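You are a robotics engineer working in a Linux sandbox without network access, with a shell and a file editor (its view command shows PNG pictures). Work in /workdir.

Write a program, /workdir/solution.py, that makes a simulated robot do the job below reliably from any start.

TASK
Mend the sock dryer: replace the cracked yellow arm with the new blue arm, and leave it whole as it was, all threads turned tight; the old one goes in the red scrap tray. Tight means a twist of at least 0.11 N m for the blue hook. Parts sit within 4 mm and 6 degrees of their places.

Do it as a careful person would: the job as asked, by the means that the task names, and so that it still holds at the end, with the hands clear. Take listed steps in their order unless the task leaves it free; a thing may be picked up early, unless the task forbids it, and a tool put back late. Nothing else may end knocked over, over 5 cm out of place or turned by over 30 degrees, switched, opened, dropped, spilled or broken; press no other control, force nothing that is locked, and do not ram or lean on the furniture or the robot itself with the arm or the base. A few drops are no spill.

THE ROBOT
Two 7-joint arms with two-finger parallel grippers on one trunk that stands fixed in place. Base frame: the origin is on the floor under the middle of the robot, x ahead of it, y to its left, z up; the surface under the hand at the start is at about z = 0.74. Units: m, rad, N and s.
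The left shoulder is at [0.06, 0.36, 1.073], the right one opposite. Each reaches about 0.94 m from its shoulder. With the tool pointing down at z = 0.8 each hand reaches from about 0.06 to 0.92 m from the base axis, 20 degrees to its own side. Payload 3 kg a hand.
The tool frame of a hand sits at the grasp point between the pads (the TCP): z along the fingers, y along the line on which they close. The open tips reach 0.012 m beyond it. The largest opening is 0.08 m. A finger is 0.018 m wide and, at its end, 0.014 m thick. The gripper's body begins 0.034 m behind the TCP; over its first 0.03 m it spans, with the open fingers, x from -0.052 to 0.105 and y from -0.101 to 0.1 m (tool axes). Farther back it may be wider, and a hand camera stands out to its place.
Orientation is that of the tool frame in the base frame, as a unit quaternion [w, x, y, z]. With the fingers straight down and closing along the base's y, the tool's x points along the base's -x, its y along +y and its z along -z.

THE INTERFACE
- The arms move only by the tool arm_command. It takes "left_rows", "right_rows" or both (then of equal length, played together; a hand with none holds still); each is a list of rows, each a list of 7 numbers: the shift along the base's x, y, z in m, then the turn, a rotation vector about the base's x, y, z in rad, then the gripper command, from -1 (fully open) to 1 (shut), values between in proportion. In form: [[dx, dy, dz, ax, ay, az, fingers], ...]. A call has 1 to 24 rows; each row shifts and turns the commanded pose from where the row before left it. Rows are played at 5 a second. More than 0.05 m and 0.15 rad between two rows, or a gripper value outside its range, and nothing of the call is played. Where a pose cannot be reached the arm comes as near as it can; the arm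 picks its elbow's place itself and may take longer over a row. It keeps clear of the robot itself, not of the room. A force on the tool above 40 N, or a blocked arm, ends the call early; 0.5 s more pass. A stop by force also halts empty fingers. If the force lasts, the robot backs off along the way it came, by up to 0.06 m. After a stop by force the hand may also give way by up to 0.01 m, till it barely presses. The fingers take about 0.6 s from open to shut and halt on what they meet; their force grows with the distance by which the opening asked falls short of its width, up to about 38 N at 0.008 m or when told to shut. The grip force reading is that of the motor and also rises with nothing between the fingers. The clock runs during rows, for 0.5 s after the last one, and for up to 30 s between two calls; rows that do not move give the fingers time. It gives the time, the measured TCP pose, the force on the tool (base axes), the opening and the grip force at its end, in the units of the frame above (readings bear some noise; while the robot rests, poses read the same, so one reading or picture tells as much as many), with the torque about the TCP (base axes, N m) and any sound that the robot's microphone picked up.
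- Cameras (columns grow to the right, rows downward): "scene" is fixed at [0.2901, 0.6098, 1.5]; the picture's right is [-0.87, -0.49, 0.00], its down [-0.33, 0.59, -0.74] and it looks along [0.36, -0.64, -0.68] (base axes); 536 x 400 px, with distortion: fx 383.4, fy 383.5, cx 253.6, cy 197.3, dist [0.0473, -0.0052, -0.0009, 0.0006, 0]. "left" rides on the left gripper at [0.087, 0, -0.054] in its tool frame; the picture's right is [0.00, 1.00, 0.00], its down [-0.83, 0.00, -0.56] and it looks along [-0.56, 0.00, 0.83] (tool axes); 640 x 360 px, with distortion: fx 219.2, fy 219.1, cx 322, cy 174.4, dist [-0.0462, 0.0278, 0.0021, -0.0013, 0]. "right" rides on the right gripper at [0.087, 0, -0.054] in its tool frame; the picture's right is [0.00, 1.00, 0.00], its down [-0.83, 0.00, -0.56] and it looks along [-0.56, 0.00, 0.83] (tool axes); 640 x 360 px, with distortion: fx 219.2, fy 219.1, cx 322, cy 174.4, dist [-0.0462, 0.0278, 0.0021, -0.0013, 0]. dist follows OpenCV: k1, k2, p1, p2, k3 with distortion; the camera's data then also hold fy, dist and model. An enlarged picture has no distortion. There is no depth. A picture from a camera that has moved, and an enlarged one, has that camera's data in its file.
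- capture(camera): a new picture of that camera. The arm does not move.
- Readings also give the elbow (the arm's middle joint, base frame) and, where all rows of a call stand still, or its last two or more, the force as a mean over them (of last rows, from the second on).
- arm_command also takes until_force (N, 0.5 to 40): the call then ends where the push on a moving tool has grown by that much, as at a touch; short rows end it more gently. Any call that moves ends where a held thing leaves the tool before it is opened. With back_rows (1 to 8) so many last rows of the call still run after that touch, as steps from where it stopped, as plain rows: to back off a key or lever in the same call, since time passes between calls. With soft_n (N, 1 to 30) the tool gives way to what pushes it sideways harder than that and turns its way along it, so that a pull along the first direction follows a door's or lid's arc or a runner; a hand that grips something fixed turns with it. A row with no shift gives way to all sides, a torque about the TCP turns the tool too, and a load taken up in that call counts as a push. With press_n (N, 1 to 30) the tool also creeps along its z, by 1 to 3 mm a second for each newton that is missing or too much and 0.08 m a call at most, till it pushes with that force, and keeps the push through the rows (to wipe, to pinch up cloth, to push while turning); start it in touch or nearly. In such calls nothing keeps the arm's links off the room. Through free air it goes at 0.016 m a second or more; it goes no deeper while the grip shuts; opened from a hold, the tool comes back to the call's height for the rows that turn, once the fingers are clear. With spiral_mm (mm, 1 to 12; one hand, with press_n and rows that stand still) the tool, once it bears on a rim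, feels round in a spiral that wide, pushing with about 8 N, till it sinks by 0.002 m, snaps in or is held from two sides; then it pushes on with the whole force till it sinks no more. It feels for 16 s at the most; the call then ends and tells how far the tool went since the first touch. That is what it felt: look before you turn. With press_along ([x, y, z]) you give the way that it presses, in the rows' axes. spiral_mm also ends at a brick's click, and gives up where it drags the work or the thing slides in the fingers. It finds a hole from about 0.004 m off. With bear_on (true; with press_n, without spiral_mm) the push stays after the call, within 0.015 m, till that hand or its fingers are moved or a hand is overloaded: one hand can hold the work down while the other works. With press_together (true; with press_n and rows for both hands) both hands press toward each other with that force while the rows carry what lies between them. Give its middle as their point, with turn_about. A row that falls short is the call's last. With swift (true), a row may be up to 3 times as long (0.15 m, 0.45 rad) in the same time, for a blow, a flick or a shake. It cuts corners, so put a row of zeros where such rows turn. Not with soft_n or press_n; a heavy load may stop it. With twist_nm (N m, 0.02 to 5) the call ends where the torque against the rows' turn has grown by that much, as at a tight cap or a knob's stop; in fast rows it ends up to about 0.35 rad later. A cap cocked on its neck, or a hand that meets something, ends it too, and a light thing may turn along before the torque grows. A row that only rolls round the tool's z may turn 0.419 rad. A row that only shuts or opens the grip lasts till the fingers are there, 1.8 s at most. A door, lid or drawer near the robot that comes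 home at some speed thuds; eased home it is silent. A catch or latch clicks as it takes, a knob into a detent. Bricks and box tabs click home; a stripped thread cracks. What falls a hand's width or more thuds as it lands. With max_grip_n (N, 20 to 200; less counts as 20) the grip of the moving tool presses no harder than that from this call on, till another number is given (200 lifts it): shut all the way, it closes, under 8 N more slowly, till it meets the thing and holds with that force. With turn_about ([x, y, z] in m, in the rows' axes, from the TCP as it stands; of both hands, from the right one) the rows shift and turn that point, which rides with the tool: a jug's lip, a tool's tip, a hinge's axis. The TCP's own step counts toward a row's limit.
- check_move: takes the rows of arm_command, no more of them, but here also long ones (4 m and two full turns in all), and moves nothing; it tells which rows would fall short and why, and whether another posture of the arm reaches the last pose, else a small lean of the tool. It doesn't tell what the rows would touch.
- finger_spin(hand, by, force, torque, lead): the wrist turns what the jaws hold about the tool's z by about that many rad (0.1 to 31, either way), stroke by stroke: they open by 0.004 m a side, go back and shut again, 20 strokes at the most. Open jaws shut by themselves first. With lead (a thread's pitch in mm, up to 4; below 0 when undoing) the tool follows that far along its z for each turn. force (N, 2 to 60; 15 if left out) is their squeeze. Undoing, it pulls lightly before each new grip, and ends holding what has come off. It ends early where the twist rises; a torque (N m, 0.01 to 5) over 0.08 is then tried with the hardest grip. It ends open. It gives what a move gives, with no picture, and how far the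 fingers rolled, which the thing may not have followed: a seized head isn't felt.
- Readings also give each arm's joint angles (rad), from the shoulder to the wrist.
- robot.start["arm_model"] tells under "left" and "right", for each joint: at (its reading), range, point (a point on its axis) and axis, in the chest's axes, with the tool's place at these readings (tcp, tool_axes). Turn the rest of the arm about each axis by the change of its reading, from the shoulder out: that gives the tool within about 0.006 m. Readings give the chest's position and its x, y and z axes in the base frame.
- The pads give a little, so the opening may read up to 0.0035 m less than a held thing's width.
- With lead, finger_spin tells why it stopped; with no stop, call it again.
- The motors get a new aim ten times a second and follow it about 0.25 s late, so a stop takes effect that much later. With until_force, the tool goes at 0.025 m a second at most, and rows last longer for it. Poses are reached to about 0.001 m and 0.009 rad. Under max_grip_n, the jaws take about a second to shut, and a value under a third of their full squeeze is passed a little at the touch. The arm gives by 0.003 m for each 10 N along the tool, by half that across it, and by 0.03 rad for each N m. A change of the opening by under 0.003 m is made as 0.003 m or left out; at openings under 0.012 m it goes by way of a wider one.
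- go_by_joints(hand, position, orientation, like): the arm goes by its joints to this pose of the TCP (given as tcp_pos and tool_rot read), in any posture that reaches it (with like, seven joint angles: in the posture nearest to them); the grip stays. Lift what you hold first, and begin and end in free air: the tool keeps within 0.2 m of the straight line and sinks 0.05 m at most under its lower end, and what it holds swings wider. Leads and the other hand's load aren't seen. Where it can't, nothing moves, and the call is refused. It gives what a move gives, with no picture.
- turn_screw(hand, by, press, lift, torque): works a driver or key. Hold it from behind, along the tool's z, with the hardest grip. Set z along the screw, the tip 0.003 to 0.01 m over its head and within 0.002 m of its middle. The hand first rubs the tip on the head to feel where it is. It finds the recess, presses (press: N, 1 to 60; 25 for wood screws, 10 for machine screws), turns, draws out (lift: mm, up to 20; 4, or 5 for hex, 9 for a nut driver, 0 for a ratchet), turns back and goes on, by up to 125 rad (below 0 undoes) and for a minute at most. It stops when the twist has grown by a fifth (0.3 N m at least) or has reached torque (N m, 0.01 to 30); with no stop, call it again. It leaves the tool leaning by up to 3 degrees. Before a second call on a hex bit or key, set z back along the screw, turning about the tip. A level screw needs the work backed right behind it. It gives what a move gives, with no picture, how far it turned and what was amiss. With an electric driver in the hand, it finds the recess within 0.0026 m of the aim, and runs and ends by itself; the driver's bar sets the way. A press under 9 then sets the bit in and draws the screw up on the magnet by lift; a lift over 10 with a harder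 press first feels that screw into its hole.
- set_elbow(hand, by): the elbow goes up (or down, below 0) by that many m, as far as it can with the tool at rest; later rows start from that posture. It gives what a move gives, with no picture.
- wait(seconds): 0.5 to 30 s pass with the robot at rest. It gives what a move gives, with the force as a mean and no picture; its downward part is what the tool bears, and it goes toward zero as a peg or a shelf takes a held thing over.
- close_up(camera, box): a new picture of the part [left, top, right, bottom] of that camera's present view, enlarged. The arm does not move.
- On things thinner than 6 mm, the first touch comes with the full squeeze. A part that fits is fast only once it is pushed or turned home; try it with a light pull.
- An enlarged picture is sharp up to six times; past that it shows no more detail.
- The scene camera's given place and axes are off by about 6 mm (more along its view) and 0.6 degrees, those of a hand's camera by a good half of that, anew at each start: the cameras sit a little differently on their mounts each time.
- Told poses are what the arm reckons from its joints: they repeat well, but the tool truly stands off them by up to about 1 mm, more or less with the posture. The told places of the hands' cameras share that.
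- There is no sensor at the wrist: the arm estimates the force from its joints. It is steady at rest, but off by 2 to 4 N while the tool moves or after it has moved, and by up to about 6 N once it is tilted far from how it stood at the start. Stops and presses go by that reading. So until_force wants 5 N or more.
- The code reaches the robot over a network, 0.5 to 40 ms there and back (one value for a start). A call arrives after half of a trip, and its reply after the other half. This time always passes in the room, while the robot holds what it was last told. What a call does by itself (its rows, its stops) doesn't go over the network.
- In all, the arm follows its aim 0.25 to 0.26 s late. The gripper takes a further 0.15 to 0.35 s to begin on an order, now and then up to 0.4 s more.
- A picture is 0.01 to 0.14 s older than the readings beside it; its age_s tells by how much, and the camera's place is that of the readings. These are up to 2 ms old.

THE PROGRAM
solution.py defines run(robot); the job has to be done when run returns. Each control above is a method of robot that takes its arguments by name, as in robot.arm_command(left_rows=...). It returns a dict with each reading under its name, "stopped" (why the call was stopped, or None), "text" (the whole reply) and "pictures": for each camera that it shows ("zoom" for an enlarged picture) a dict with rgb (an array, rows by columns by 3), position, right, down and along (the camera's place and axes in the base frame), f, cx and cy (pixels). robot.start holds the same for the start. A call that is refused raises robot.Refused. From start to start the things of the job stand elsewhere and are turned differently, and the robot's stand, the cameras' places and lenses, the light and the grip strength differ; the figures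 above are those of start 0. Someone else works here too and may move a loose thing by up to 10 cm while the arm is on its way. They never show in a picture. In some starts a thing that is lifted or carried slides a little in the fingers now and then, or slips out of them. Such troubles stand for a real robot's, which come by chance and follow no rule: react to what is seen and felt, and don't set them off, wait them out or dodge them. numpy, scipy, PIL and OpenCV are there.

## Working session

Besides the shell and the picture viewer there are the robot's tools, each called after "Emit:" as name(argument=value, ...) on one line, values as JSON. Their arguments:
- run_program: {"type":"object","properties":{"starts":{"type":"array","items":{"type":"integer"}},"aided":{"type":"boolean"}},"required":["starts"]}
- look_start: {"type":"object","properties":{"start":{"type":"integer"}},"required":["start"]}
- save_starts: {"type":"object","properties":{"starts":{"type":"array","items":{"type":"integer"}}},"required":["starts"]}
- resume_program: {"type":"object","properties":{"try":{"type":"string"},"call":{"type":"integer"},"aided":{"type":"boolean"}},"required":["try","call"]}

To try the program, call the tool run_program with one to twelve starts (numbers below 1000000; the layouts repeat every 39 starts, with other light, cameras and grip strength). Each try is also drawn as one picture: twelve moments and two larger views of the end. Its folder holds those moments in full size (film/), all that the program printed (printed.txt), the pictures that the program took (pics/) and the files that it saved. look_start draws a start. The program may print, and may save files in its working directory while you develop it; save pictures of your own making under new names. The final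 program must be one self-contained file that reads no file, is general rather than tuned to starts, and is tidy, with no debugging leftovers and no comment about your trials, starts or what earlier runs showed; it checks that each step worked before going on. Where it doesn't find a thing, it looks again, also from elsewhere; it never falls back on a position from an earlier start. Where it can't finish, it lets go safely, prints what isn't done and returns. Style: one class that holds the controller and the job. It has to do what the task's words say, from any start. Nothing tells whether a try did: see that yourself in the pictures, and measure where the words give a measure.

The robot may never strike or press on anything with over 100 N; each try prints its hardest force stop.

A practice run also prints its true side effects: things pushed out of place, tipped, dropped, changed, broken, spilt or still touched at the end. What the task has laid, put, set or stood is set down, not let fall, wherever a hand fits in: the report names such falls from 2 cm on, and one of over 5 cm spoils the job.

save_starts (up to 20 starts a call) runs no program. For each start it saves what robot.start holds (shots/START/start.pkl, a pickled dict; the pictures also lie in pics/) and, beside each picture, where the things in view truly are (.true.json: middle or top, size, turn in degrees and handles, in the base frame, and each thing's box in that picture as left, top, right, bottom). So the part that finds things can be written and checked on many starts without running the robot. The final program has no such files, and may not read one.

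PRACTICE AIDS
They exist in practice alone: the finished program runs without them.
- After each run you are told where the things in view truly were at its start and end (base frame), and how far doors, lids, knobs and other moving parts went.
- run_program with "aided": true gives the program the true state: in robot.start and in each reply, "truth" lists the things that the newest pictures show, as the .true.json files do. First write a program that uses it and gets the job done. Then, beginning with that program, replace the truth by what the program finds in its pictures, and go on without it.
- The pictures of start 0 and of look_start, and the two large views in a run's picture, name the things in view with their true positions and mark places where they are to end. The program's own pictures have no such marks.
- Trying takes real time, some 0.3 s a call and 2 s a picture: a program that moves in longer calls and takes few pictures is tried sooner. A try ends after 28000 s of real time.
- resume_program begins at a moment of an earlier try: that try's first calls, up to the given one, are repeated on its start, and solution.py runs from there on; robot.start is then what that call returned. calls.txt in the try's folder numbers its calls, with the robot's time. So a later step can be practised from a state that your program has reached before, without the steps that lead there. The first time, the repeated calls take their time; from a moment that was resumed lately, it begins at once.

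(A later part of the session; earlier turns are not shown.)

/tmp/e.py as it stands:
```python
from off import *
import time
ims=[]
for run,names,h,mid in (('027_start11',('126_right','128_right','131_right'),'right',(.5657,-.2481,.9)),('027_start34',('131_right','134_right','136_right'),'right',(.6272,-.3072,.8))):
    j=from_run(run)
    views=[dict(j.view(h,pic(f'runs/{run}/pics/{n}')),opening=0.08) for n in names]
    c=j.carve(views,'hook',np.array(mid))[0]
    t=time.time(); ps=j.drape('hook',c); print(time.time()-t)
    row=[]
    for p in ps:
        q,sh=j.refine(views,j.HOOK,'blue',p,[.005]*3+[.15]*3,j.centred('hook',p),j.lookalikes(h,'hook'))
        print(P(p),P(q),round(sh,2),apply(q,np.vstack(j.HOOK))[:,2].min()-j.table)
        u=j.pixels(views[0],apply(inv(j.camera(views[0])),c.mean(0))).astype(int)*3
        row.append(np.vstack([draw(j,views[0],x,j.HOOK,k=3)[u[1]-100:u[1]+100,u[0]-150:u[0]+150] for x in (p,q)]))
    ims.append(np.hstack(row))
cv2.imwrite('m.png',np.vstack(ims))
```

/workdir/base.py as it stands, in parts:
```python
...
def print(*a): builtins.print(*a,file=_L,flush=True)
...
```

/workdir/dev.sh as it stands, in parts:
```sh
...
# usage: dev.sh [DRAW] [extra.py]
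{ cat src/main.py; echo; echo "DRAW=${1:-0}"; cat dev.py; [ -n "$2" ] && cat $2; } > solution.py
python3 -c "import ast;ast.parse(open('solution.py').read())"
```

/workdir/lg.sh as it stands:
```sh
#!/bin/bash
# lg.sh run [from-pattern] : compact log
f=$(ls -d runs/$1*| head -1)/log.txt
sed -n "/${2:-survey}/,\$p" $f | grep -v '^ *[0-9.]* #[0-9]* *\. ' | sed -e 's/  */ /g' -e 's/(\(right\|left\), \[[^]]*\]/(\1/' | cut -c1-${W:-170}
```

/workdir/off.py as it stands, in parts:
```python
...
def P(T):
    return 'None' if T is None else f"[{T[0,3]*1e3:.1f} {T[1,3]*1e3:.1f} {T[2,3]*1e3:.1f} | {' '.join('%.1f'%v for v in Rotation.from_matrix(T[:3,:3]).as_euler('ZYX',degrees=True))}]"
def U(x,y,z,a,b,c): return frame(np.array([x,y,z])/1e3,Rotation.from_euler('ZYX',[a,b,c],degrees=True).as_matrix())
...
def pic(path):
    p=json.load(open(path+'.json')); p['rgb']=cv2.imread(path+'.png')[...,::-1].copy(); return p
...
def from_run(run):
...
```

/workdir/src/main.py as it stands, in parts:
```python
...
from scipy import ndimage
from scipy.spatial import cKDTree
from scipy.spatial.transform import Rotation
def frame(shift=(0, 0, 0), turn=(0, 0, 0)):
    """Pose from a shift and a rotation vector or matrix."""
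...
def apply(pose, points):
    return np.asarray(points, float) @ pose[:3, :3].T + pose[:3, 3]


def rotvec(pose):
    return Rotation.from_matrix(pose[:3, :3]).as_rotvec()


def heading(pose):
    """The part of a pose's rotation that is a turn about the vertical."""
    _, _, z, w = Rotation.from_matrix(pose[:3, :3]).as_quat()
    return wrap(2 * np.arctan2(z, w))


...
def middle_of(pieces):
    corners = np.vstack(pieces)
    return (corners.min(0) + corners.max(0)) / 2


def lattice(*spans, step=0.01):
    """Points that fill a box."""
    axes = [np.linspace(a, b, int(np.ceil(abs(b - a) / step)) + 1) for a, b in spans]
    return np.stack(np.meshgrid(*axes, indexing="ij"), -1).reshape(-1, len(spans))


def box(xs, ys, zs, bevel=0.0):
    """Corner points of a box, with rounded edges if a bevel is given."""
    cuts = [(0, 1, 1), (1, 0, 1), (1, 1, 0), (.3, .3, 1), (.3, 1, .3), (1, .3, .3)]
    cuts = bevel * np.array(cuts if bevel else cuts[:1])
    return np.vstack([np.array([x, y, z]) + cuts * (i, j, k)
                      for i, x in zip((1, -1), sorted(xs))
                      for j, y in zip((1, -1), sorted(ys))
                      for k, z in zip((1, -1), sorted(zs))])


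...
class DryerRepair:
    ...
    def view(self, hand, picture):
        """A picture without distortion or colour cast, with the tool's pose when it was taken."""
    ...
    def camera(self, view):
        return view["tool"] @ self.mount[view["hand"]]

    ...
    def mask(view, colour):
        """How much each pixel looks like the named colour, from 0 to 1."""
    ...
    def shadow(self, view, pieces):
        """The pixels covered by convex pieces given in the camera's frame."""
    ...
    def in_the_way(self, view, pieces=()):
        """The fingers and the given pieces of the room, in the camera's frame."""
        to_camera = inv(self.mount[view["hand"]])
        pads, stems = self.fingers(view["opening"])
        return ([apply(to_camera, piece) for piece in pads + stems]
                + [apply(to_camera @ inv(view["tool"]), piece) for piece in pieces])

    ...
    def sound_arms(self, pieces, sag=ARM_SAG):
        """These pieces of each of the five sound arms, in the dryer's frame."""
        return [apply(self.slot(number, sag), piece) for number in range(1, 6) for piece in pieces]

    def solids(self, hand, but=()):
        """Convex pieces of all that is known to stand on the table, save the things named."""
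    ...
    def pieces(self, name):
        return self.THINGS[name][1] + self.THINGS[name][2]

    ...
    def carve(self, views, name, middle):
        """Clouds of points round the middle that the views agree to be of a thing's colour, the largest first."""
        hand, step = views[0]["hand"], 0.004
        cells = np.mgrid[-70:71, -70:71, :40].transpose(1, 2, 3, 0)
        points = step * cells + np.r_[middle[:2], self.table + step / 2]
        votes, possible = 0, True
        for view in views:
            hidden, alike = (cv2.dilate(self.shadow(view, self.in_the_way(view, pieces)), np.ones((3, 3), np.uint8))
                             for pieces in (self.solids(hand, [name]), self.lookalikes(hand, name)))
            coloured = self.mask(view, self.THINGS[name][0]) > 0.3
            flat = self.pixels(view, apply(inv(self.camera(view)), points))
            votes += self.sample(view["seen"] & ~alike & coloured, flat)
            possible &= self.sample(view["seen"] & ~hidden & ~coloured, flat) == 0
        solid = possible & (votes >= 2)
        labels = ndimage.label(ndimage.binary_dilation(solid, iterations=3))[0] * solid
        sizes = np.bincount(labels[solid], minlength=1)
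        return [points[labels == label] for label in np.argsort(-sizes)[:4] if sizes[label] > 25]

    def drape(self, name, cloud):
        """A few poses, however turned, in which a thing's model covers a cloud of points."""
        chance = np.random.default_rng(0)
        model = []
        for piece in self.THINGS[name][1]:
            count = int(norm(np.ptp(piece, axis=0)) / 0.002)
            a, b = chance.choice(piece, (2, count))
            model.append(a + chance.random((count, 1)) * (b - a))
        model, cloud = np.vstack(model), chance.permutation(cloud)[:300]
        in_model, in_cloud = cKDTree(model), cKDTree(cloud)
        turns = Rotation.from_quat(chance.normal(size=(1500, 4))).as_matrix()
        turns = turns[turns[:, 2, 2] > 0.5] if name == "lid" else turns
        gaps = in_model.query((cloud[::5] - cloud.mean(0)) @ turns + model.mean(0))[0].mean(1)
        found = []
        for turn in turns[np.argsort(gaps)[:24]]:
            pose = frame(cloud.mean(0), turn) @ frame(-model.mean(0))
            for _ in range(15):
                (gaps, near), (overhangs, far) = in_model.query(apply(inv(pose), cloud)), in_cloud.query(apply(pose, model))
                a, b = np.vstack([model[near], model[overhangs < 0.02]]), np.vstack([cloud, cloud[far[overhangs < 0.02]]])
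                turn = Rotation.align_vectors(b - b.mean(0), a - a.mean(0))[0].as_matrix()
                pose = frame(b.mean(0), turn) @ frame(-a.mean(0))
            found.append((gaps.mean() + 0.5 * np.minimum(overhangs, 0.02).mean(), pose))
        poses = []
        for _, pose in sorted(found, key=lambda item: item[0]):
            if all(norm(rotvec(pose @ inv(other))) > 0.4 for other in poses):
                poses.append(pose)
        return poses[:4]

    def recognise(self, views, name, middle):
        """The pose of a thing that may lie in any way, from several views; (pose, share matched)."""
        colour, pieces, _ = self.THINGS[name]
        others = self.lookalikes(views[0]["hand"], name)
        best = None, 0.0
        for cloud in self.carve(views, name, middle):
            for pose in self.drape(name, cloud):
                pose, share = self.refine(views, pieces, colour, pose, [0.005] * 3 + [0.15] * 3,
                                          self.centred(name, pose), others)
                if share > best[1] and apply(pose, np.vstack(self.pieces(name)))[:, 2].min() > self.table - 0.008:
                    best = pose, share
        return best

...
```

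View /workdir/m.png

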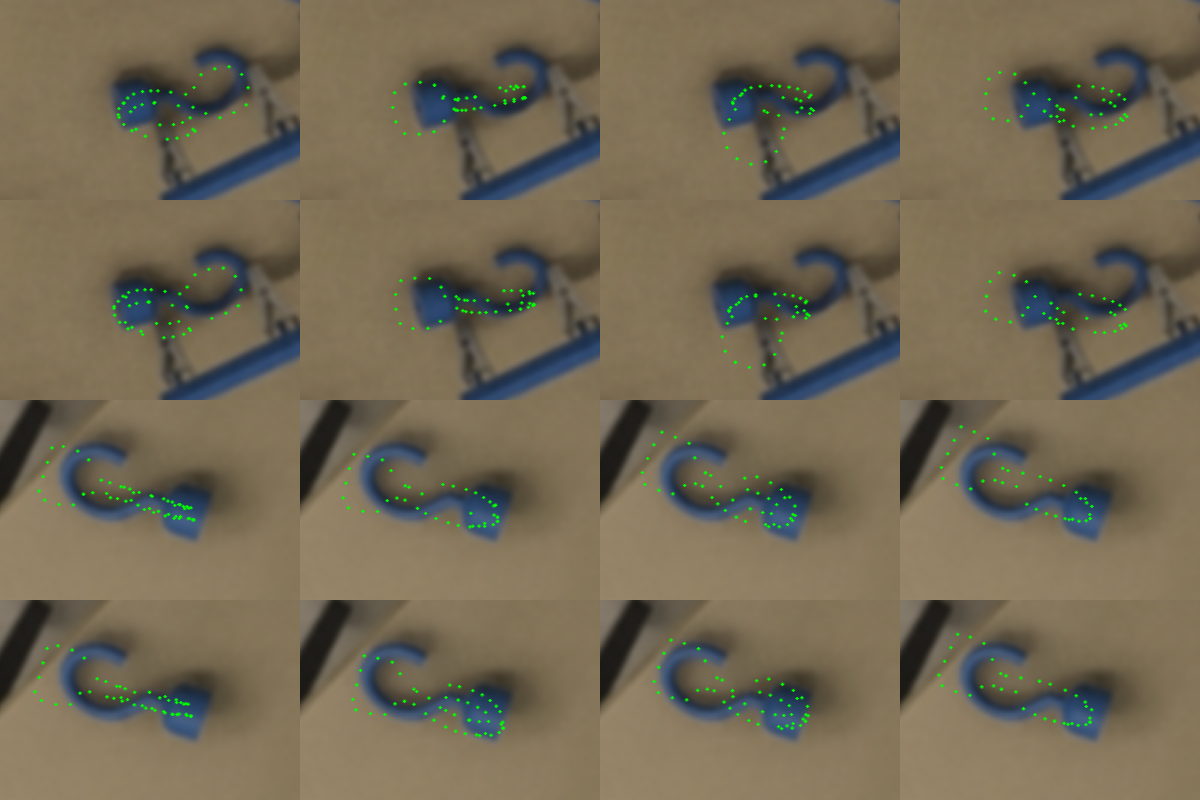

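```bash
cd /workdir && ./py - <<'E'
s=open('src/main.py').read()
def rep(a,b,n=1):
    global s
    assert s.count(a)==n,(s.count(a),a)
    s=s.replace(a,b)
a=s.index('    def drape(self'); b=s.index('    def recognise(self')
s=s[:a]+'''    def drape(self, name, cloud):
        """A few poses, however turned, in which a thing's model covers a cloud of points."""
        chance = np.random.default_rng(0)
        model, cloud = (chance.permutation(points)[:300] for points in (filling(self.THINGS[name][1]), cloud))
        in_model, in_cloud = cKDTree(model), cKDTree(cloud)
        turns = Rotation.from_quat(chance.normal(size=(4000, 4))).as_matrix()
        origins = cloud.mean(0) - turns @ model.mean(0) + chance.normal(size=(4000, 3)) * 0.2 * cloud.std(0)
        gaps = in_model.query((cloud[:60] - origins[:, None]) @ turns)[0].mean(1)
        found = []
        for trial in np.argsort(gaps)[:50]:
            pose = frame(origins[trial], turns[trial])
            for _ in range(20):
                gaps, near = in_model.query(apply(inv(pose), cloud))
                overhangs, far = in_cloud.query(apply(pose, model))
                close = overhangs < 0.012
                a, b = np.vstack([model[near], model[close]]), np.vstack([cloud, cloud[far[close]]])
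                turn = Rotation.align_vectors(b - b.mean(0), a - a.mean(0))[0].as_matrix()
                pose = frame(b.mean(0), turn) @ frame(-a.mean(0))
            found.append((gaps.mean() + 0.5 * np.minimum(overhangs, 0.012).mean(), pose))
        poses = []
        for _, pose in sorted(found, key=lambda item: item[0]):
            if name == "lid":
                pose = pose @ frame(turn=(0, 0, -heading(pose)))
            if all(norm(rotvec(pose @ inv(other))) > 0.3 for other in poses):
                poses.append(pose)
        return poses[:6]

'''+s[b:]
rep('''def box(xs, ys''','''def filling(pieces):
    """Points that fill convex pieces evenly."""
    corners = np.vstack(pieces)
    points = lattice(*zip(corners.min(0), corners.max(0)), step=0.002)
    inside = [(np.c_[points, np.ones(len(points))] @ ConvexHull(piece).equations.T).max(1) < 0.001 for piece in pieces]
    return points[np.any(inside, axis=0)]


def box(xs, ys''')
rep("import cKDTree","import ConvexHull, cKDTree")
rep("np.mgrid[-70:71, -70:71, :40]","np.mgrid[-70:71, -70:71, :50]")
open('src/main.py','w').write(s)
E
./py /tmp/e.py
cat > t4.py <<'E'
"""painted-in fallen things"""
from off import *
import time
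run='027_start34'; h='right'; names=('131_right','134_right','136_right')
rng=np.random.default_rng(int(sys.argv[2]) if len(sys.argv)>2 else 0); name=sys.argv[1]
COL={'blue':(45,75,130),'grey':(150,148,140),'yellow':(150,135,70)}
for k in range(14):
    j=from_run(run); j.pose['hook']=U(540,-344,758,0,0,0)
    views=[dict(j.view(h,pic(f'runs/{run}/pics/{n}')),opening=0.08) for n in names]
    for v in views:   # paint out the real hook
        m=j.shadow(v,[apply(inv(j.camera(v)),box((.54,.62),(-.37,-.28),(.74,.775)))])>0
        m&=cv2.dilate(np.uint8(j.mask(v,'blue')>0.05),np.ones((7,7)))>0
        v['rgb'][m]=(136,120,91); v['masks']={}
    if name!='hook': del j.pose['hook']
    pcs=j.pieces(name)
    kind=k%3
    R0=[frame(turn=(rng.choice([-1,1])*np.pi/2,0,0)),np.eye(4),frame(turn=Rotation.random(random_state=k).as_matrix())][kind]
    if name=='lid' and kind==0: R0=frame(turn=(2.65,0,0))
    T=frame(turn=(0,0,rng.uniform(0,7)))@R0; c=apply(T,np.vstack(pcs))
    while True:
        at=np.array([rng.uniform(.56,.75),rng.uniform(-.35,-.05)])
        T2=frame(np.r_[at-middle_of([c])[:2],j.table-c[:,2].min()])@T
        if cKDTree(apply(j.dryer[h],filling([j.HUB+0]+j.sound_arms(j.PEGS)+j.sound_arms([j.BAR])))).query(apply(T2,filling(pcs)[::9]))[0].min()>0.003: break
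    for v in views:
        ci=inv(j.camera(v)); hid=j.shadow(v,j.in_the_way(v,[p for p in j.solids(h,[name]) if p[:,2].min()>j.table+.025]))
        for ps,col in ((j.THINGS[name][2],'grey'),(j.THINGS[name][1],j.THINGS[name][0])):
            big=dict(v,f=v['f']*4,centre=(v['centre']+.5)*4-.5,seen=np.zeros((1440,2560),np.uint8))
            a=cv2.GaussianBlur(cv2.resize(np.float32(j.shadow(big,[apply(ci@T2,p) for p in ps])),(640,360),interpolation=cv2.INTER_AREA)*(1-hid),(0,0),.9)[...,None]
            v['rgb']=np.float32(v['rgb']*(1-a)+a*COL[col])
    t=time.time(); p,sh=j.recognise(views,name,np.array([.63,-.25,0]))
    q=np.vstack(pcs)
    err=None if p is None else cKDTree(apply(T2,q)).query(apply(p,q))[0].max()*1e3
    print(kind,P(T2),P(p),round(sh,2),err and round(err,1),round(time.time()-t,1))
E
for n in hook 'new arm' lid; do ./py t4.py "$n"; echo; done
```

```text
0.5809116363525391
[645.6 -220.6 757.0 | 148.7 -5.9 100.8] [645.6 -222.5 753.8 | 150.6 -1.5 98.8] 0.68 -0.002408420170190606
[646.3 -221.3 757.9 | -31.1 3.0 -101.8] [645.5 -222.4 754.0 | -29.4 0.5 -99.3] 0.59 -0.0022784225082661536
[646.1 -222.5 757.6 | 147.3 -27.3 98.8] [645.2 -222.4 753.1 | 147.7 -23.5 91.9] 0.53 -0.0011831634798591395
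0.5781738758087158
[607.9 -299.6 757.1 | 121.3 -13.3 -97.0] [609.0 -300.2 757.5 | 119.1 -6.5 -99.5] 0.82 -0.0006538806861473567
[607.3 -299.2 757.4 | -57.5 10.5 97.7] [609.1 -300.8 758.2 | -61.1 7.7 100.6] 0.68 -0.0015924823218697037
[606.3 -301.9 754.8 | -57.6 -23.6 91.3] [608.4 -300.8 756.8 | -63.6 -14.3 93.3] 0.58 0.0010298490592670628
0 [529.6 -359.5 755.4 | 108.2 0.0 90.0] [529.6 -359.6 755.5 | 108.2 0.0 90.0] 0.96 0.1 0.8
1 [733.5 -168.0 740.4 | -33.8 0.0 0.0] [733.6 -168.0 740.4 | -33.9 0.0 0.1] 0.84 0.1 1.0
2 [560.8 -79.2 745.0 | 114.3 -15.3 -9.0] [560.7 -79.4 745.1 | 114.3 -15.3 -8.9] 0.9 0.2 0.9
0 [686.6 -257.8 755.4 | 13.5 0.0 90.0] [686.4 -257.8 755.7 | 13.7 0.2 90.2] 0.97 0.4 0.8
1 [616.9 -223.2 740.4 | -142.8 0.0 0.0] [617.0 -223.3 740.6 | -143.0 -0.1 0.2] 0.83 0.3 0.9
2 [566.6 -145.4 746.7 | -153.9 -18.4 -17.9] [566.6 -145.5 746.8 | -154.0 -18.5 -17.8] 0.89 0.2 0.9
0 [669.7 -68.1 755.4 | -113.2 0.0 90.0] [669.6 -68.3 755.7 | -113.4 -0.2 90.3] 0.94 0.4 0.9
1 [690.9 -233.3 740.4 | 33.4 0.0 0.0] [690.9 -233.4 740.4 | 33.5 -0.0 -0.1] 0.85 0.1 0.9
2 [687.1 -267.5 751.8 | 48.0 -22.7 -44.9] [687.2 -267.5 751.8 | 48.1 -22.8 -45.1] 0.91 0.2 0.8
0 [716.3 -30.7 755.4 | -165.1 0.0 -90.0] [739.4 -44.6 750.2 | -40.4 10.4 50.4] 0.41 46.8 0.9
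1 [624.2 -232.6 740.4 | -130.8 0.0 0.0] [624.2 -232.6 740.5 | -131.2 -0.1 0.0] 0.86 0.2 0.8
2 [601.5 -199.0 753.9 | 6.2 18.0 -65.4] [601.5 -199.0 754.0 | 6.3 18.1 -65.2] 0.98 0.3 0.8
0 [690.8 -313.9 755.4 | -26.1 0.0 -90.0] [690.7 -313.9 755.7 | -26.1 0.4 -90.1] 0.96 0.5 0.8
1 [571.2 -249.2 740.4 | -8.5 0.0 0.0] [571.2 -249.3 740.6 | -8.3 -0.0 -0.1] 0.89 0.2 0.8

0 [623.8 -413.6 745.4 | 108.2 0.0 90.0] [623.8 -413.6 744.8 | 108.2 -0.4 91.9] 0.99 2.6 1.4
1 [495.3 -49.1 809.4 | -33.8 0.0 0.0] [626.1 -136.3 809.3 | 146.3 -0.2 2.4] 0.85 31.3 1.4
2 [673.7 -81.5 786.8 | -171.1 -15.3 -9.0] [673.6 -81.4 786.9 | -171.1 -15.3 -8.3] 0.98 0.8 1.4
0 [696.9 -191.0 745.4 | -142.8 0.0 -90.0] [696.9 -191.0 745.7 | -142.9 0.1 -89.2] 0.98 1.0 1.5
1 [626.3 -294.9 809.4 | 49.8 0.0 0.0] [626.4 -295.0 809.4 | 49.9 -0.0 0.5] 0.97 0.6 1.4
2 [689.5 -248.3 780.2 | -125.3 -18.4 -17.9] [689.5 -248.3 780.3 | -125.3 -18.4 -18.0] 0.96 0.1 1.4
0 [681.9 -164.9 745.4 | -149.3 0.0 90.0] [681.9 -164.9 745.4 | -149.3 -0.0 90.5] 0.98 0.6 1.5
1 [497.6 -96.2 809.4 | -2.9 0.0 0.0] [497.6 -96.1 809.5 | -2.9 0.0 -1.0] 1.0 1.2 1.3
2 [804.5 -299.5 767.6 | -145.4 -22.7 -44.9] [804.2 -299.5 767.9 | -145.4 -22.7 -45.0] 1.0 0.5 2.4
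0 [665.3 -257.1 745.4 | 134.8 0.0 90.0] [665.3 -257.0 744.8 | 134.8 -0.2 92.9] 1.0 3.4 1.5
1 [573.3 -307.1 809.4 | 92.5 0.0 0.0] [573.5 -307.3 809.2 | 92.5 -0.2 0.8] 0.98 1.1 1.4
2 [544.2 -247.7 817.6 | 88.7 18.0 -65.4] [544.2 -247.7 817.8 | 88.8 17.9 -64.7] 1.0 0.6 1.4
0 [564.4 11.2 745.4 | -90.5 0.0 90.0] [564.3 11.2 746.2 | -90.5 0.3 87.8] 1.0 2.7 1.4
1 [802.5 -358.9 809.4 | 146.4 0.0 0.0] [802.5 -358.8 809.6 | 146.4 0.1 0.7] 0.99 0.8 2.2

0 [566.7 -345.4 763.8 | 108.2 0.0 151.8] [788.6 -435.9 804.4 | -1.5 -0.4 -100.5] 0.27 240.5 2.4
1 [733.4 -168.0 740.4 | -33.8 0.0 0.0] [783.6 -437.8 804.3 | -1.5 -0.5 -102.7] 0.25 252.6 2.5
2 [560.6 -92.0 752.6 | 114.3 -15.3 -9.0] [783.8 -437.7 803.2 | -1.2 -3.3 -102.5] 0.24 399.2 2.2
0 [698.4 -296.2 763.8 | 13.5 0.0 151.8] [698.8 -298.5 759.6 | 6.9 -3.6 -27.6] 1.0 18.4 2.2
1 [616.9 -223.2 740.4 | -142.8 0.0 0.0] [616.8 -223.3 740.8 | -0.1 -0.6 0.2] 1.0 2.5 2.2
2 [582.6 -148.5 757.6 | -153.9 -18.4 -17.9] [584.6 -149.3 762.4 | -89.1 9.4 156.7] 1.0 17.9 2.2
0 [634.0 -51.3 763.8 | -113.2 0.0 151.8] [633.9 -51.5 764.1 | -153.7 -19.0 158.9] 0.94 3.1 2.3
1 [690.8 -233.3 740.4 | 33.4 0.0 0.0] [690.5 -233.4 740.9 | 0.3 -0.2 0.2] 0.99 3.2 2.3
2 [661.6 -257.6 770.7 | 48.0 -22.7 -44.9] [657.9 -256.3 774.3 | 82.8 15.3 132.9] 1.0 17.9 2.3
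0 [729.3 -70.9 763.8 | -165.1 0.0 151.8] [783.6 -437.8 804.3 | -1.5 -0.5 -102.7] 0.25 349.9 2.4
1 [624.2 -232.5 740.4 | -130.8 0.0 0.0] [624.0 -232.6 740.9 | -0.1 -0.4 0.1] 1.0 1.6 2.4
2 [575.9 -103.7 777.1 | 6.2 18.0 -65.4] [783.6 -437.8 804.3 | -1.5 -0.5 -102.7] 0.25 390.9 2.2
0 [725.4 -332.6 763.8 | 96.0 0.0 151.8] [783.6 -437.8 804.3 | -1.5 -0.5 -102.7] 0.25 111.0 2.3
1 [588.6 -214.9 740.4 | 134.8 0.0 0.0] [788.6 -435.9 804.4 | -1.5 -0.4 -100.5] 0.27 293.3 2.3
```

```bash
cd /workdir && W=200 ./lg.sh 027_start21 '336.3 #242 *> fit_part' | head -40; for s in 15 16; do W=170 ./lg.sh 027_start$s | grep -E 'mount|twist\(|tighten|TRUTH blue hook.*0.882|feel\(\w+, 6\)|glance|dryer \[' | sed -e 's/F\[.*//' | tr '\n' ';' | cut -c1-3500; echo; done
```

```text
 336.3 #242 > fit_part(new arm)
 336.3 #242 > fetch(new arm, <function DryerRepair.fetch_for.<locals>.aim at 0x7f601a303c40>, right)
 336.3 #242 > hand_over(right)
 336.3 #243 TRUTH blue arm [0.599, -0.004, 0.845] 150.0 3
 336.3 #243 < examine() = ([665.0 -42.5 880.8 | 149.9 1.8 0.2], 1.0000) 
 336.3 #243 grip change(tool frame) [0.5 -0.2 -1.4 | -0.0 -1.8 0.0] now [665.0 -42.5 880.8 | 149.9 1.8 0.2]
 336.3 #243 < meeting() = None 
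 336.3 #243 < hand_over = False 
 336.3 #243 > put_aside(right, right)
 336.3 #243 < free_place() = [550.0 57.2 738.5 | -60.0 0.0 0.0] 
 342.2 #247 TRUTH blue arm [0.591, 0.075, 0.925] -60.0 22
 342.2 #247 < free_place() = [770.0 -277.8 738.5 | -90.0 0.0 0.0] 
 345.6 #251 TRUTH blue arm [0.815, -0.284, 0.924] -90.0 22
 345.6 #251 < free_place() = [775.0 -552.8 738.5 | -90.0 0.0 0.0] 
 348.8 #255 TRUTH blue arm [0.819, -0.557, 0.924] -90.0 22
 348.8 #255 < free_place() = [810.0 -412.8 738.5 | -60.0 0.0 0.0] 
 352.0 #259 TRUTH blue arm [0.85, -0.396, 0.923] -60.0 22
 352.0 #259 ! put_aside RuntimeError('there is no place to put the new arm')
 352.0 #259 ! fetch RuntimeError('there is no place to put the new arm')
 352.0 #259 ! fit_part RuntimeError('there is no place to put the new arm')
 352.0 #259 > fit_part(new arm)
 352.0 #259 > fetch(new arm, <function DryerRepair.fetch_for.<locals>.aim at 0x7f601a303c40>, right)
 352.0 #259 > hand_over(right)
 352.0 #260 TRUTH blue arm [0.85, -0.397, 0.923] -60.0 22
 352.0 #260 < examine() = ([808.0 -322.0 922.2 | -59.9 -23.3 -0.2], 1.0000) 
 352.0 #260 grip change(tool frame) [0.1 0.2 0.1 | -0.1 -0.2 0.1] now [808.0 -322.0 922.2 | -59.9 -23.3 -0.2]
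 352.0 #260 < meeting() = None 
 352.0 #260 < hand_over = False 
 352.0 #260 > put_aside(right, right)
 356.2 #263 TRUTH blue arm [0.421, -0.18, 1.043] -153.0 25
 356.2 #263 < free_place() = [705.0 -562.8 738.5 | -120.0 0.0 0.0] 
 360.4 #266 TRUTH blue arm [0.741, -0.59, 0.925] -120.0 22
 364.4 #269 TRUTH blue arm [0.42, -0.18, 1.044] -153.0 25
 364.4 #269 < free_place() = [545.0 62.2 738.5 | -60.0 0.0 0.0] 
 368.2 #272 TRUTH blue arm [0.587, 0.08, 0.924] -60.0 22
 368.2 #272 < free_place() = [785.0 -277.8 738.5 | 60.0 0.0 0.0] 
 369.3 #274 REFUSED go_by_joints it found no way there; nothing moved
 369.3 #275 TEXT ['right hand out of reach, approached as far as the arm can: row 6 (row 6: the arm is stretched; short by 0.004 m and 0.052 rad)']
 371.1 #276 TEXT ['right hand out of reach, approached as far as the arm can: row 1 (row 1: the arm is stretched; short by 0.011 m and 0.122 rad)']
 371.8 #277 TEXT ['right hand out of reach, approached as far as the arm can: row 1 (row 1: the arm is stretched; short by 0.005 m and 0.052 rad)']
 5.8 #4 TRUTH blue hook [0.68, -0.15, 0.882] -90.0 0; 13.3 #13 mount left [2.5 2.0 4.2 | -0.3 0.1 0.1] dryer [680.7 -150.6 821.5 | 150.2 0.0 -0.0]; 28.3 #26 mount right [-1.9 0.7 1.4 | -0.5 -0.2 -0.2] dryer [680.3 -150.7 820.8 | 150.0 0.0 0.0]; 31.0 #28 < glance() = ([680.1 -150.5 838.4 | 89.5 0.0 0.0], 0.8548) ; 160.7 #110 < glance() = ([557.0 -351.6 739.9 | 60.0 0.2 -0.0], 0.9825) ; 162.4 #112 < glance() = ([680.3 -150.1 820.9 | 149.9 -0.0 0.0], 1.0000) ; 196.3 #137 < glance() = ([524.2 -693.4 739.2 | 90.4 -0.0 0.3], 1.0000) ; 198.8 #139 < glance() = ([666.0 -142.0 821.1 | 150.2 1.5 -0.1], 0.6575) ; 201.7 #141 < glance() = ([680.8 186.5 741.3 | -0.0 -0.9 0.1], 0.6667) ; 227.7 #159 < glance() = ([681.5 190.3 741.8 | 0.1 -0.5 0.2], 0.9136) ;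 246.3 #170 < glance() = ([756.5 193.6 750.5 | 175.3 0.2 90.0], 0.7391) ; 248.0 #172 < glance() = ([677.3 190.2 743.5 | 0.2 -0.5 -0.1], 0.8348) ; 253.2 #175 < glance() = ([591.2 -480.2 832.0 | -0.0 0.0 -0.1], 0.7500) ; 280.5 #190 dryer [680.6 -150.3 820.8 | 149.9 0.0 0.0] change [-0.0 -0.5 -0.0 | -0.0 0.0 -0.0]; 289.7 #198 < feel(right, 6) = 0.0017 tcp [599.4 -103.7 813.5 | -29.7 0.1 -0.1] ; 296.8 #203 < glance() = ([666.4 -141.3 819.5 | 150.6 0.1 0.1], 0.8772) ; 299.3 #206 < glance() = ([524.3 -693.2 738.9 | 90.3 -0.1 0.4], 1.0000) ; 321.8 #225 dryer [679.9 -150.0 820.8 | 149.9 0.0 0.0] change [0.7 0.1 -0.0 | -0.0 -0.0 0.0]; 329.6 #232 < feel(right, 6) = 0.0031 tcp [679.9 -150.0 840.0 | 59.9 -0.5 -0.0] ; 336.0 #237 < glance() = ([680.2 -150.7 820.8 | 149.9 0.3 -0.2], 1.0000) ; 338.4 #240 < glance() = ([557.3 -351.6 739.8 | 59.9 0.2 -0.0], 0.9298) ; 360.6 #258 dryer [680.0 -150.7 820.8 | 149.9 0.0 0.0] change [-0.4 0.6 -0.0 | 0.0 0.0 0.0]; 369.6 #267 < feel(right, 6) = 0.0027 tcp [679.5 -148.9 920.9 | 110.1 1.8 0.6] ; 460.8 #312 STOP stopped in row 16 (right hand): the torque grew by the amount asked; the commanded pose is; 464.8 #312 < turn_hook(right, -3.1331, 0.0700) = stopped in row 16 (right hand): the torque grew by the amount asked; the commanded pose is now the measured one tcp [680; 464.8 #312 > tighten(right); 465.9 #313 < twist(right) = 0.0700 tcp [680.0 -151.0 916.7 | 95.7 0.0 0.0] ; 467.9 #315 < twist(right) = 0.3300 tcp [680.0 -151.1 916.7 | 94.1 0.0 0.0] ; 470.0 #317 < twist(right) = 0.2300 tcp [680.0 -151.2 916.7 | 92.3 0.0 -0.2] ; 472.0 #319 < twist(right) = 0.3800 tcp [680.0 -151.3 916.7 | 90.3 0.0 -0.2] ; 474.1 #321 < twist(right) = 0.3300 tcp [680.0 -151.4 916.7 | 88.4 -0.0 -0.3] ; 476.1 #323 < twist(right) = 0.4500 tcp [680.0 -151.5 916.6 | 86.2 0.0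 0.0] ; 478.2 #325 < twist(right) = 0.2900 tcp [679.8 -151.8 916.5 | 84.5 -0.0 -0.2] ; 480.2 #327 < twist(right) = 0.4600 tcp [679.8 -151.9 916.5 | 82.3 0.3 -0.0] ; 482.2 #329 < twist(right) = 0.2500 tcp [679.8 -151.9 916.4 | 80.4 0.2 0.1] ; 484.3 #331 < twist(right) = 0.2700 tcp [679.8 -151.7 916.4 | 78.2 0.1 0.2] ; 486.4 #333 < twist(right) = 0.3600 tcp [679.8 -151.6 916.4 | 76.5 0.1 0.1] ; 488.5 #335 < twist(right) = 0.3900 tcp [679.8 -151.4 916.3 | 74.3 0.1 -0.2] ; 490.5 #337 < twist(right) = 0.4600 tcp [679.8 -151.3 916.4 | 72.6 -0.1 -0.2] ; 492.6 #339 < twist(right) = 0.5300 tcp [679.8 -151.0 916.5 | 70.5 0.3 -0.1] ; 495.2 #341 < twist(right) = 0.0200 tcp [679.8 -151.0 916.5 | 69.5 -0.1 0.3] ; 496.7 #342 < tighten = True ; 499.1 #344 TRUTH blue hook [0.68, -0.15, 0.882] -89.0 0; 499.1 #344 < glance() = ([680.2 -150.7 838.7 | 90.4 0.3 -0.0], 0.8548) ;

 6.0 #4 TRUTH blue hook [0.68, 0.0, 0.882] -90.0 0; 13.8 #13 mount right [-4.6 1.9 3.3 | -0.3 0.4 0.1] dryer [680.8 0.4 820.9 | 150.0 0.0 -0.0]; 28.7 #26 mount left [-1.0 0.2 -3.0 | 0.0 -0.0 -0.1] dryer [679.8 -0.4 820.0 | 150.1 -0.0 -0.0]; 34.6 #29 < glance() = ([681.5 0.3 838.0 | 90.1 0.0 0.1], 0.9524) ; 165.2 #111 < glance() = ([538.8 -204.1 739.2 | 60.0 0.1 0.0], 0.9167) ; 167.5 #113 < glance() = ([681.5 0.7 820.3 | 150.0 -0.0 0.0], 1.0000) ; 202.8 #138 < glance() = ([650.0 -538.7 739.3 | 89.7 -0.0 0.2], 1.0000) ; 207.9 #141 < glance() = ([663.5 8.5 820.2 | 149.9 1.4 0.2], 0.8276) ; 209.5 #143 < glance() = ([675.6 340.1 742.4 | 0.0 -0.4 0.1], 0.8158) ; 231.5 #160 < glance() = ([680.1 340.6 742.1 | -0.1 -0.3 0.1], 0.9425) ; 249.2 #171 < glance() = ([752.0 340.8 751.3 | 176.4 0.0 90.0], 0.6591) ; 250.1 #173 < glance() = ([675.3 340.3 743.0 | 0.0 -0.4 0.0], 0.8214) ; 255.3 #176 < glance() = ([594.5 -330.4 832.0 | 0.1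 0.0 0.0], 0.9167) ; 284.6 #195 dryer [680.4 -0.1 820.9 | 149.8 0.0 -0.0] change [0.0 0.6 -0.0 | -0.2 0.0 -0.0]; 289.8 #198 < feel(right, 6) = 0.0014 tcp [600.6 46.6 814.2 | -30.5 -0.5 -0.1] ; 299.8 #204 < glance() = ([665.5 7.6 819.4 | 149.8 0.1 0.1], 1.0000) ; 305.0 #208 < glance() = ([650.5 -539.1 739.1 | 89.6 -0.1 0.4], 1.0000) ; 328.1 #227 dryer [680.7 0.4 820.9 | 150.0 0.0 -0.0] change [0.1 -0.6 -0.0 | 0.3 -0.0 -0.0]; 333.2 #230 < feel(right, 6) = 0.0031 tcp [681.1 1.1 840.7 | 82.3 0.2 0.5] ; 340.1 #235 < glance() = ([681.5 0.8 821.1 | 149.8 -0.3 0.0], 1.0000) ; 342.4 #238 < glance() = ([539.0 -203.8 739.0 | 59.9 0.1 -0.1], 0.9545) ; 363.6 #256 dryer [680.5 0.4 820.9 | 150.0 0.0 -0.0] change [0.1 0.1 -0.0 | -0.0 -0.0 -0.0]; 371.1 #264 < feel(right, 6) = 0.0023 tcp [679.9 1.3 921.7 | 109.6 1.4 -0.6] ; 459.7 #308 STOP stopped in row 19 (right hand): the torque grew by the amount asked; the commanded pose is; 464.6 #308 < turn_hook(right, -3.1287, 0.0700) = stopped in row 19 (right hand): the torque grew by the amount asked; the commanded pose is now the measured one tcp [680; 464.6 #308 > tighten(right); 465.8 #309 < twist(right) = -0.1100 tcp [680.2 -0.6 916.8 | 96.6 0.2 0.0] ; 467.8 #311 < twist(right) = 0.1800 tcp [680.2 -0.6 916.8 | 95.3 0.2 0.0] ; 469.8 #313 < twist(right) = 0.2900 tcp [680.2 -0.6 916.7 | 93.6 0.2 0.0] ; 471.9 #315 < twist(right) = 0.3800 tcp [680.2 -0.6 916.7 | 91.6 0.2 0.0] ; 473.9 #317 < twist(right) = 0.3300 tcp [680.1 -0.5 916.7 | 89.5 0.2 -0.1] ; 475.9 #319 < twist(right) = 0.3200 tcp [680.1 -0.5 916.7 | 87.9 0.2 -0.1] ; 478.0 #321 < twist(right) = 0.3100 tcp [680.1 -0.5 916.7 | 85.9 0.3 -0.2] ; 480.0 #323 < twist(right) = 0.2700 tcp [680.1 -0.6 916.7 | 83.7 0.3 -0.3] ; 482.0 #325 < twist(right) = 0.2400 tcp [680.1 -0.5 916.7 | 81.8 0.2 -0.0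] ; 484.1 #327 < twist(right) = 0.1600 tcp [680.1 -0.6 916.7 | 80.0 0.2 -0.1] ; 484.1 #327 < tighten = False ; 484.1 #328 STOP stopped in row 5 (right hand): the torque grew by the amount asked; the commanded pose is ; 485.6 #328 < turn_hook(right, -1.6567, 0.0700) = stopped in row 5 (right hand): the torque grew by the amount asked; the commanded pose is now the measured one tcp [680.; 485.6 #328 > tighten(right); 486.7 #329 < twist(right) = 0.3800 tcp [680.3 0.0 917.0 | 66.6 0.1 -0.1] ; 488.7 #331 < twist(right) = 0.5400 tcp [680.3 0.1 917.0 | 64.7 0.1 -0.1] ; 491.3 #333 < twist(right) = -0.0400 tcp [680.3 0.1 917.0 | 63.8 0.1 -0.1] ; 492.9 #334 < tighten = True ; 494.8 #336 TRUTH blue hook [0.68, 0.0, 0.882] -92.0 0; 494.8 #336 < glance() = ([681.0 0.2 
```

```bash
cd /workdir && for r in 027_start15 027_start16 027_start13 026_start0; do echo $r; grep -E 'twist\(' runs/$r/log.txt | sed -E 's/.*= (-?[0-9.]+) tcp.*\| (-?[0-9.]+) .* op (.*)/\2:\1:\3/' | tr '\n' ' '; echo; done; grep -h "gripper_force" runs/027_start15/*.txt | head -3
```

```text
027_start15
95.7:0.0700:0.0075 94.1:0.3300:0.0075 92.3:0.2300:0.0082 90.3:0.3800:0.0085 88.4:0.3300:0.0088 86.2:0.4500:0.0092 84.5:0.2900:0.0099 82.3:0.4600:0.0102 80.4:0.2500:0.0109 78.2:0.2700:0.0116 76.5:0.3600:0.0119 74.3:0.3900:0.0126 72.6:0.4600:0.0133 70.5:0.5300:0.0136 69.5:0.0200:0.0296 
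027_start16
96.6:-0.1100:0.0075 95.3:0.1800:0.0075 93.6:0.2900:0.0077 91.6:0.3800:0.0079 89.5:0.3300:0.0086 87.9:0.3200:0.0088 85.9:0.3100:0.0092 83.7:0.2700:0.0099 81.8:0.2400:0.0103 80.0:0.1600:0.011 66.6:0.3800:0.0141 64.7:0.5400:0.0145 63.8:-0.0400:0.0297 
027_start13
-87.4:-0.2000:0.0081 -89.0:-0.0700:0.0077 -90.2:0.3900:0.0077 
026_start0
93.3:0.1300:0.007 91.9:0.3600:0.007 90.0:0.3900:0.007 88.1:0.2900:0.0073 86.2:0.3500:0.0073 84.4:0.4700:0.0073 82.5:0.2900:0.0073 80.4:0.5000:0.0073 78.7:0.6400:0.0076 77.2:-0.0300:0.0297 
```

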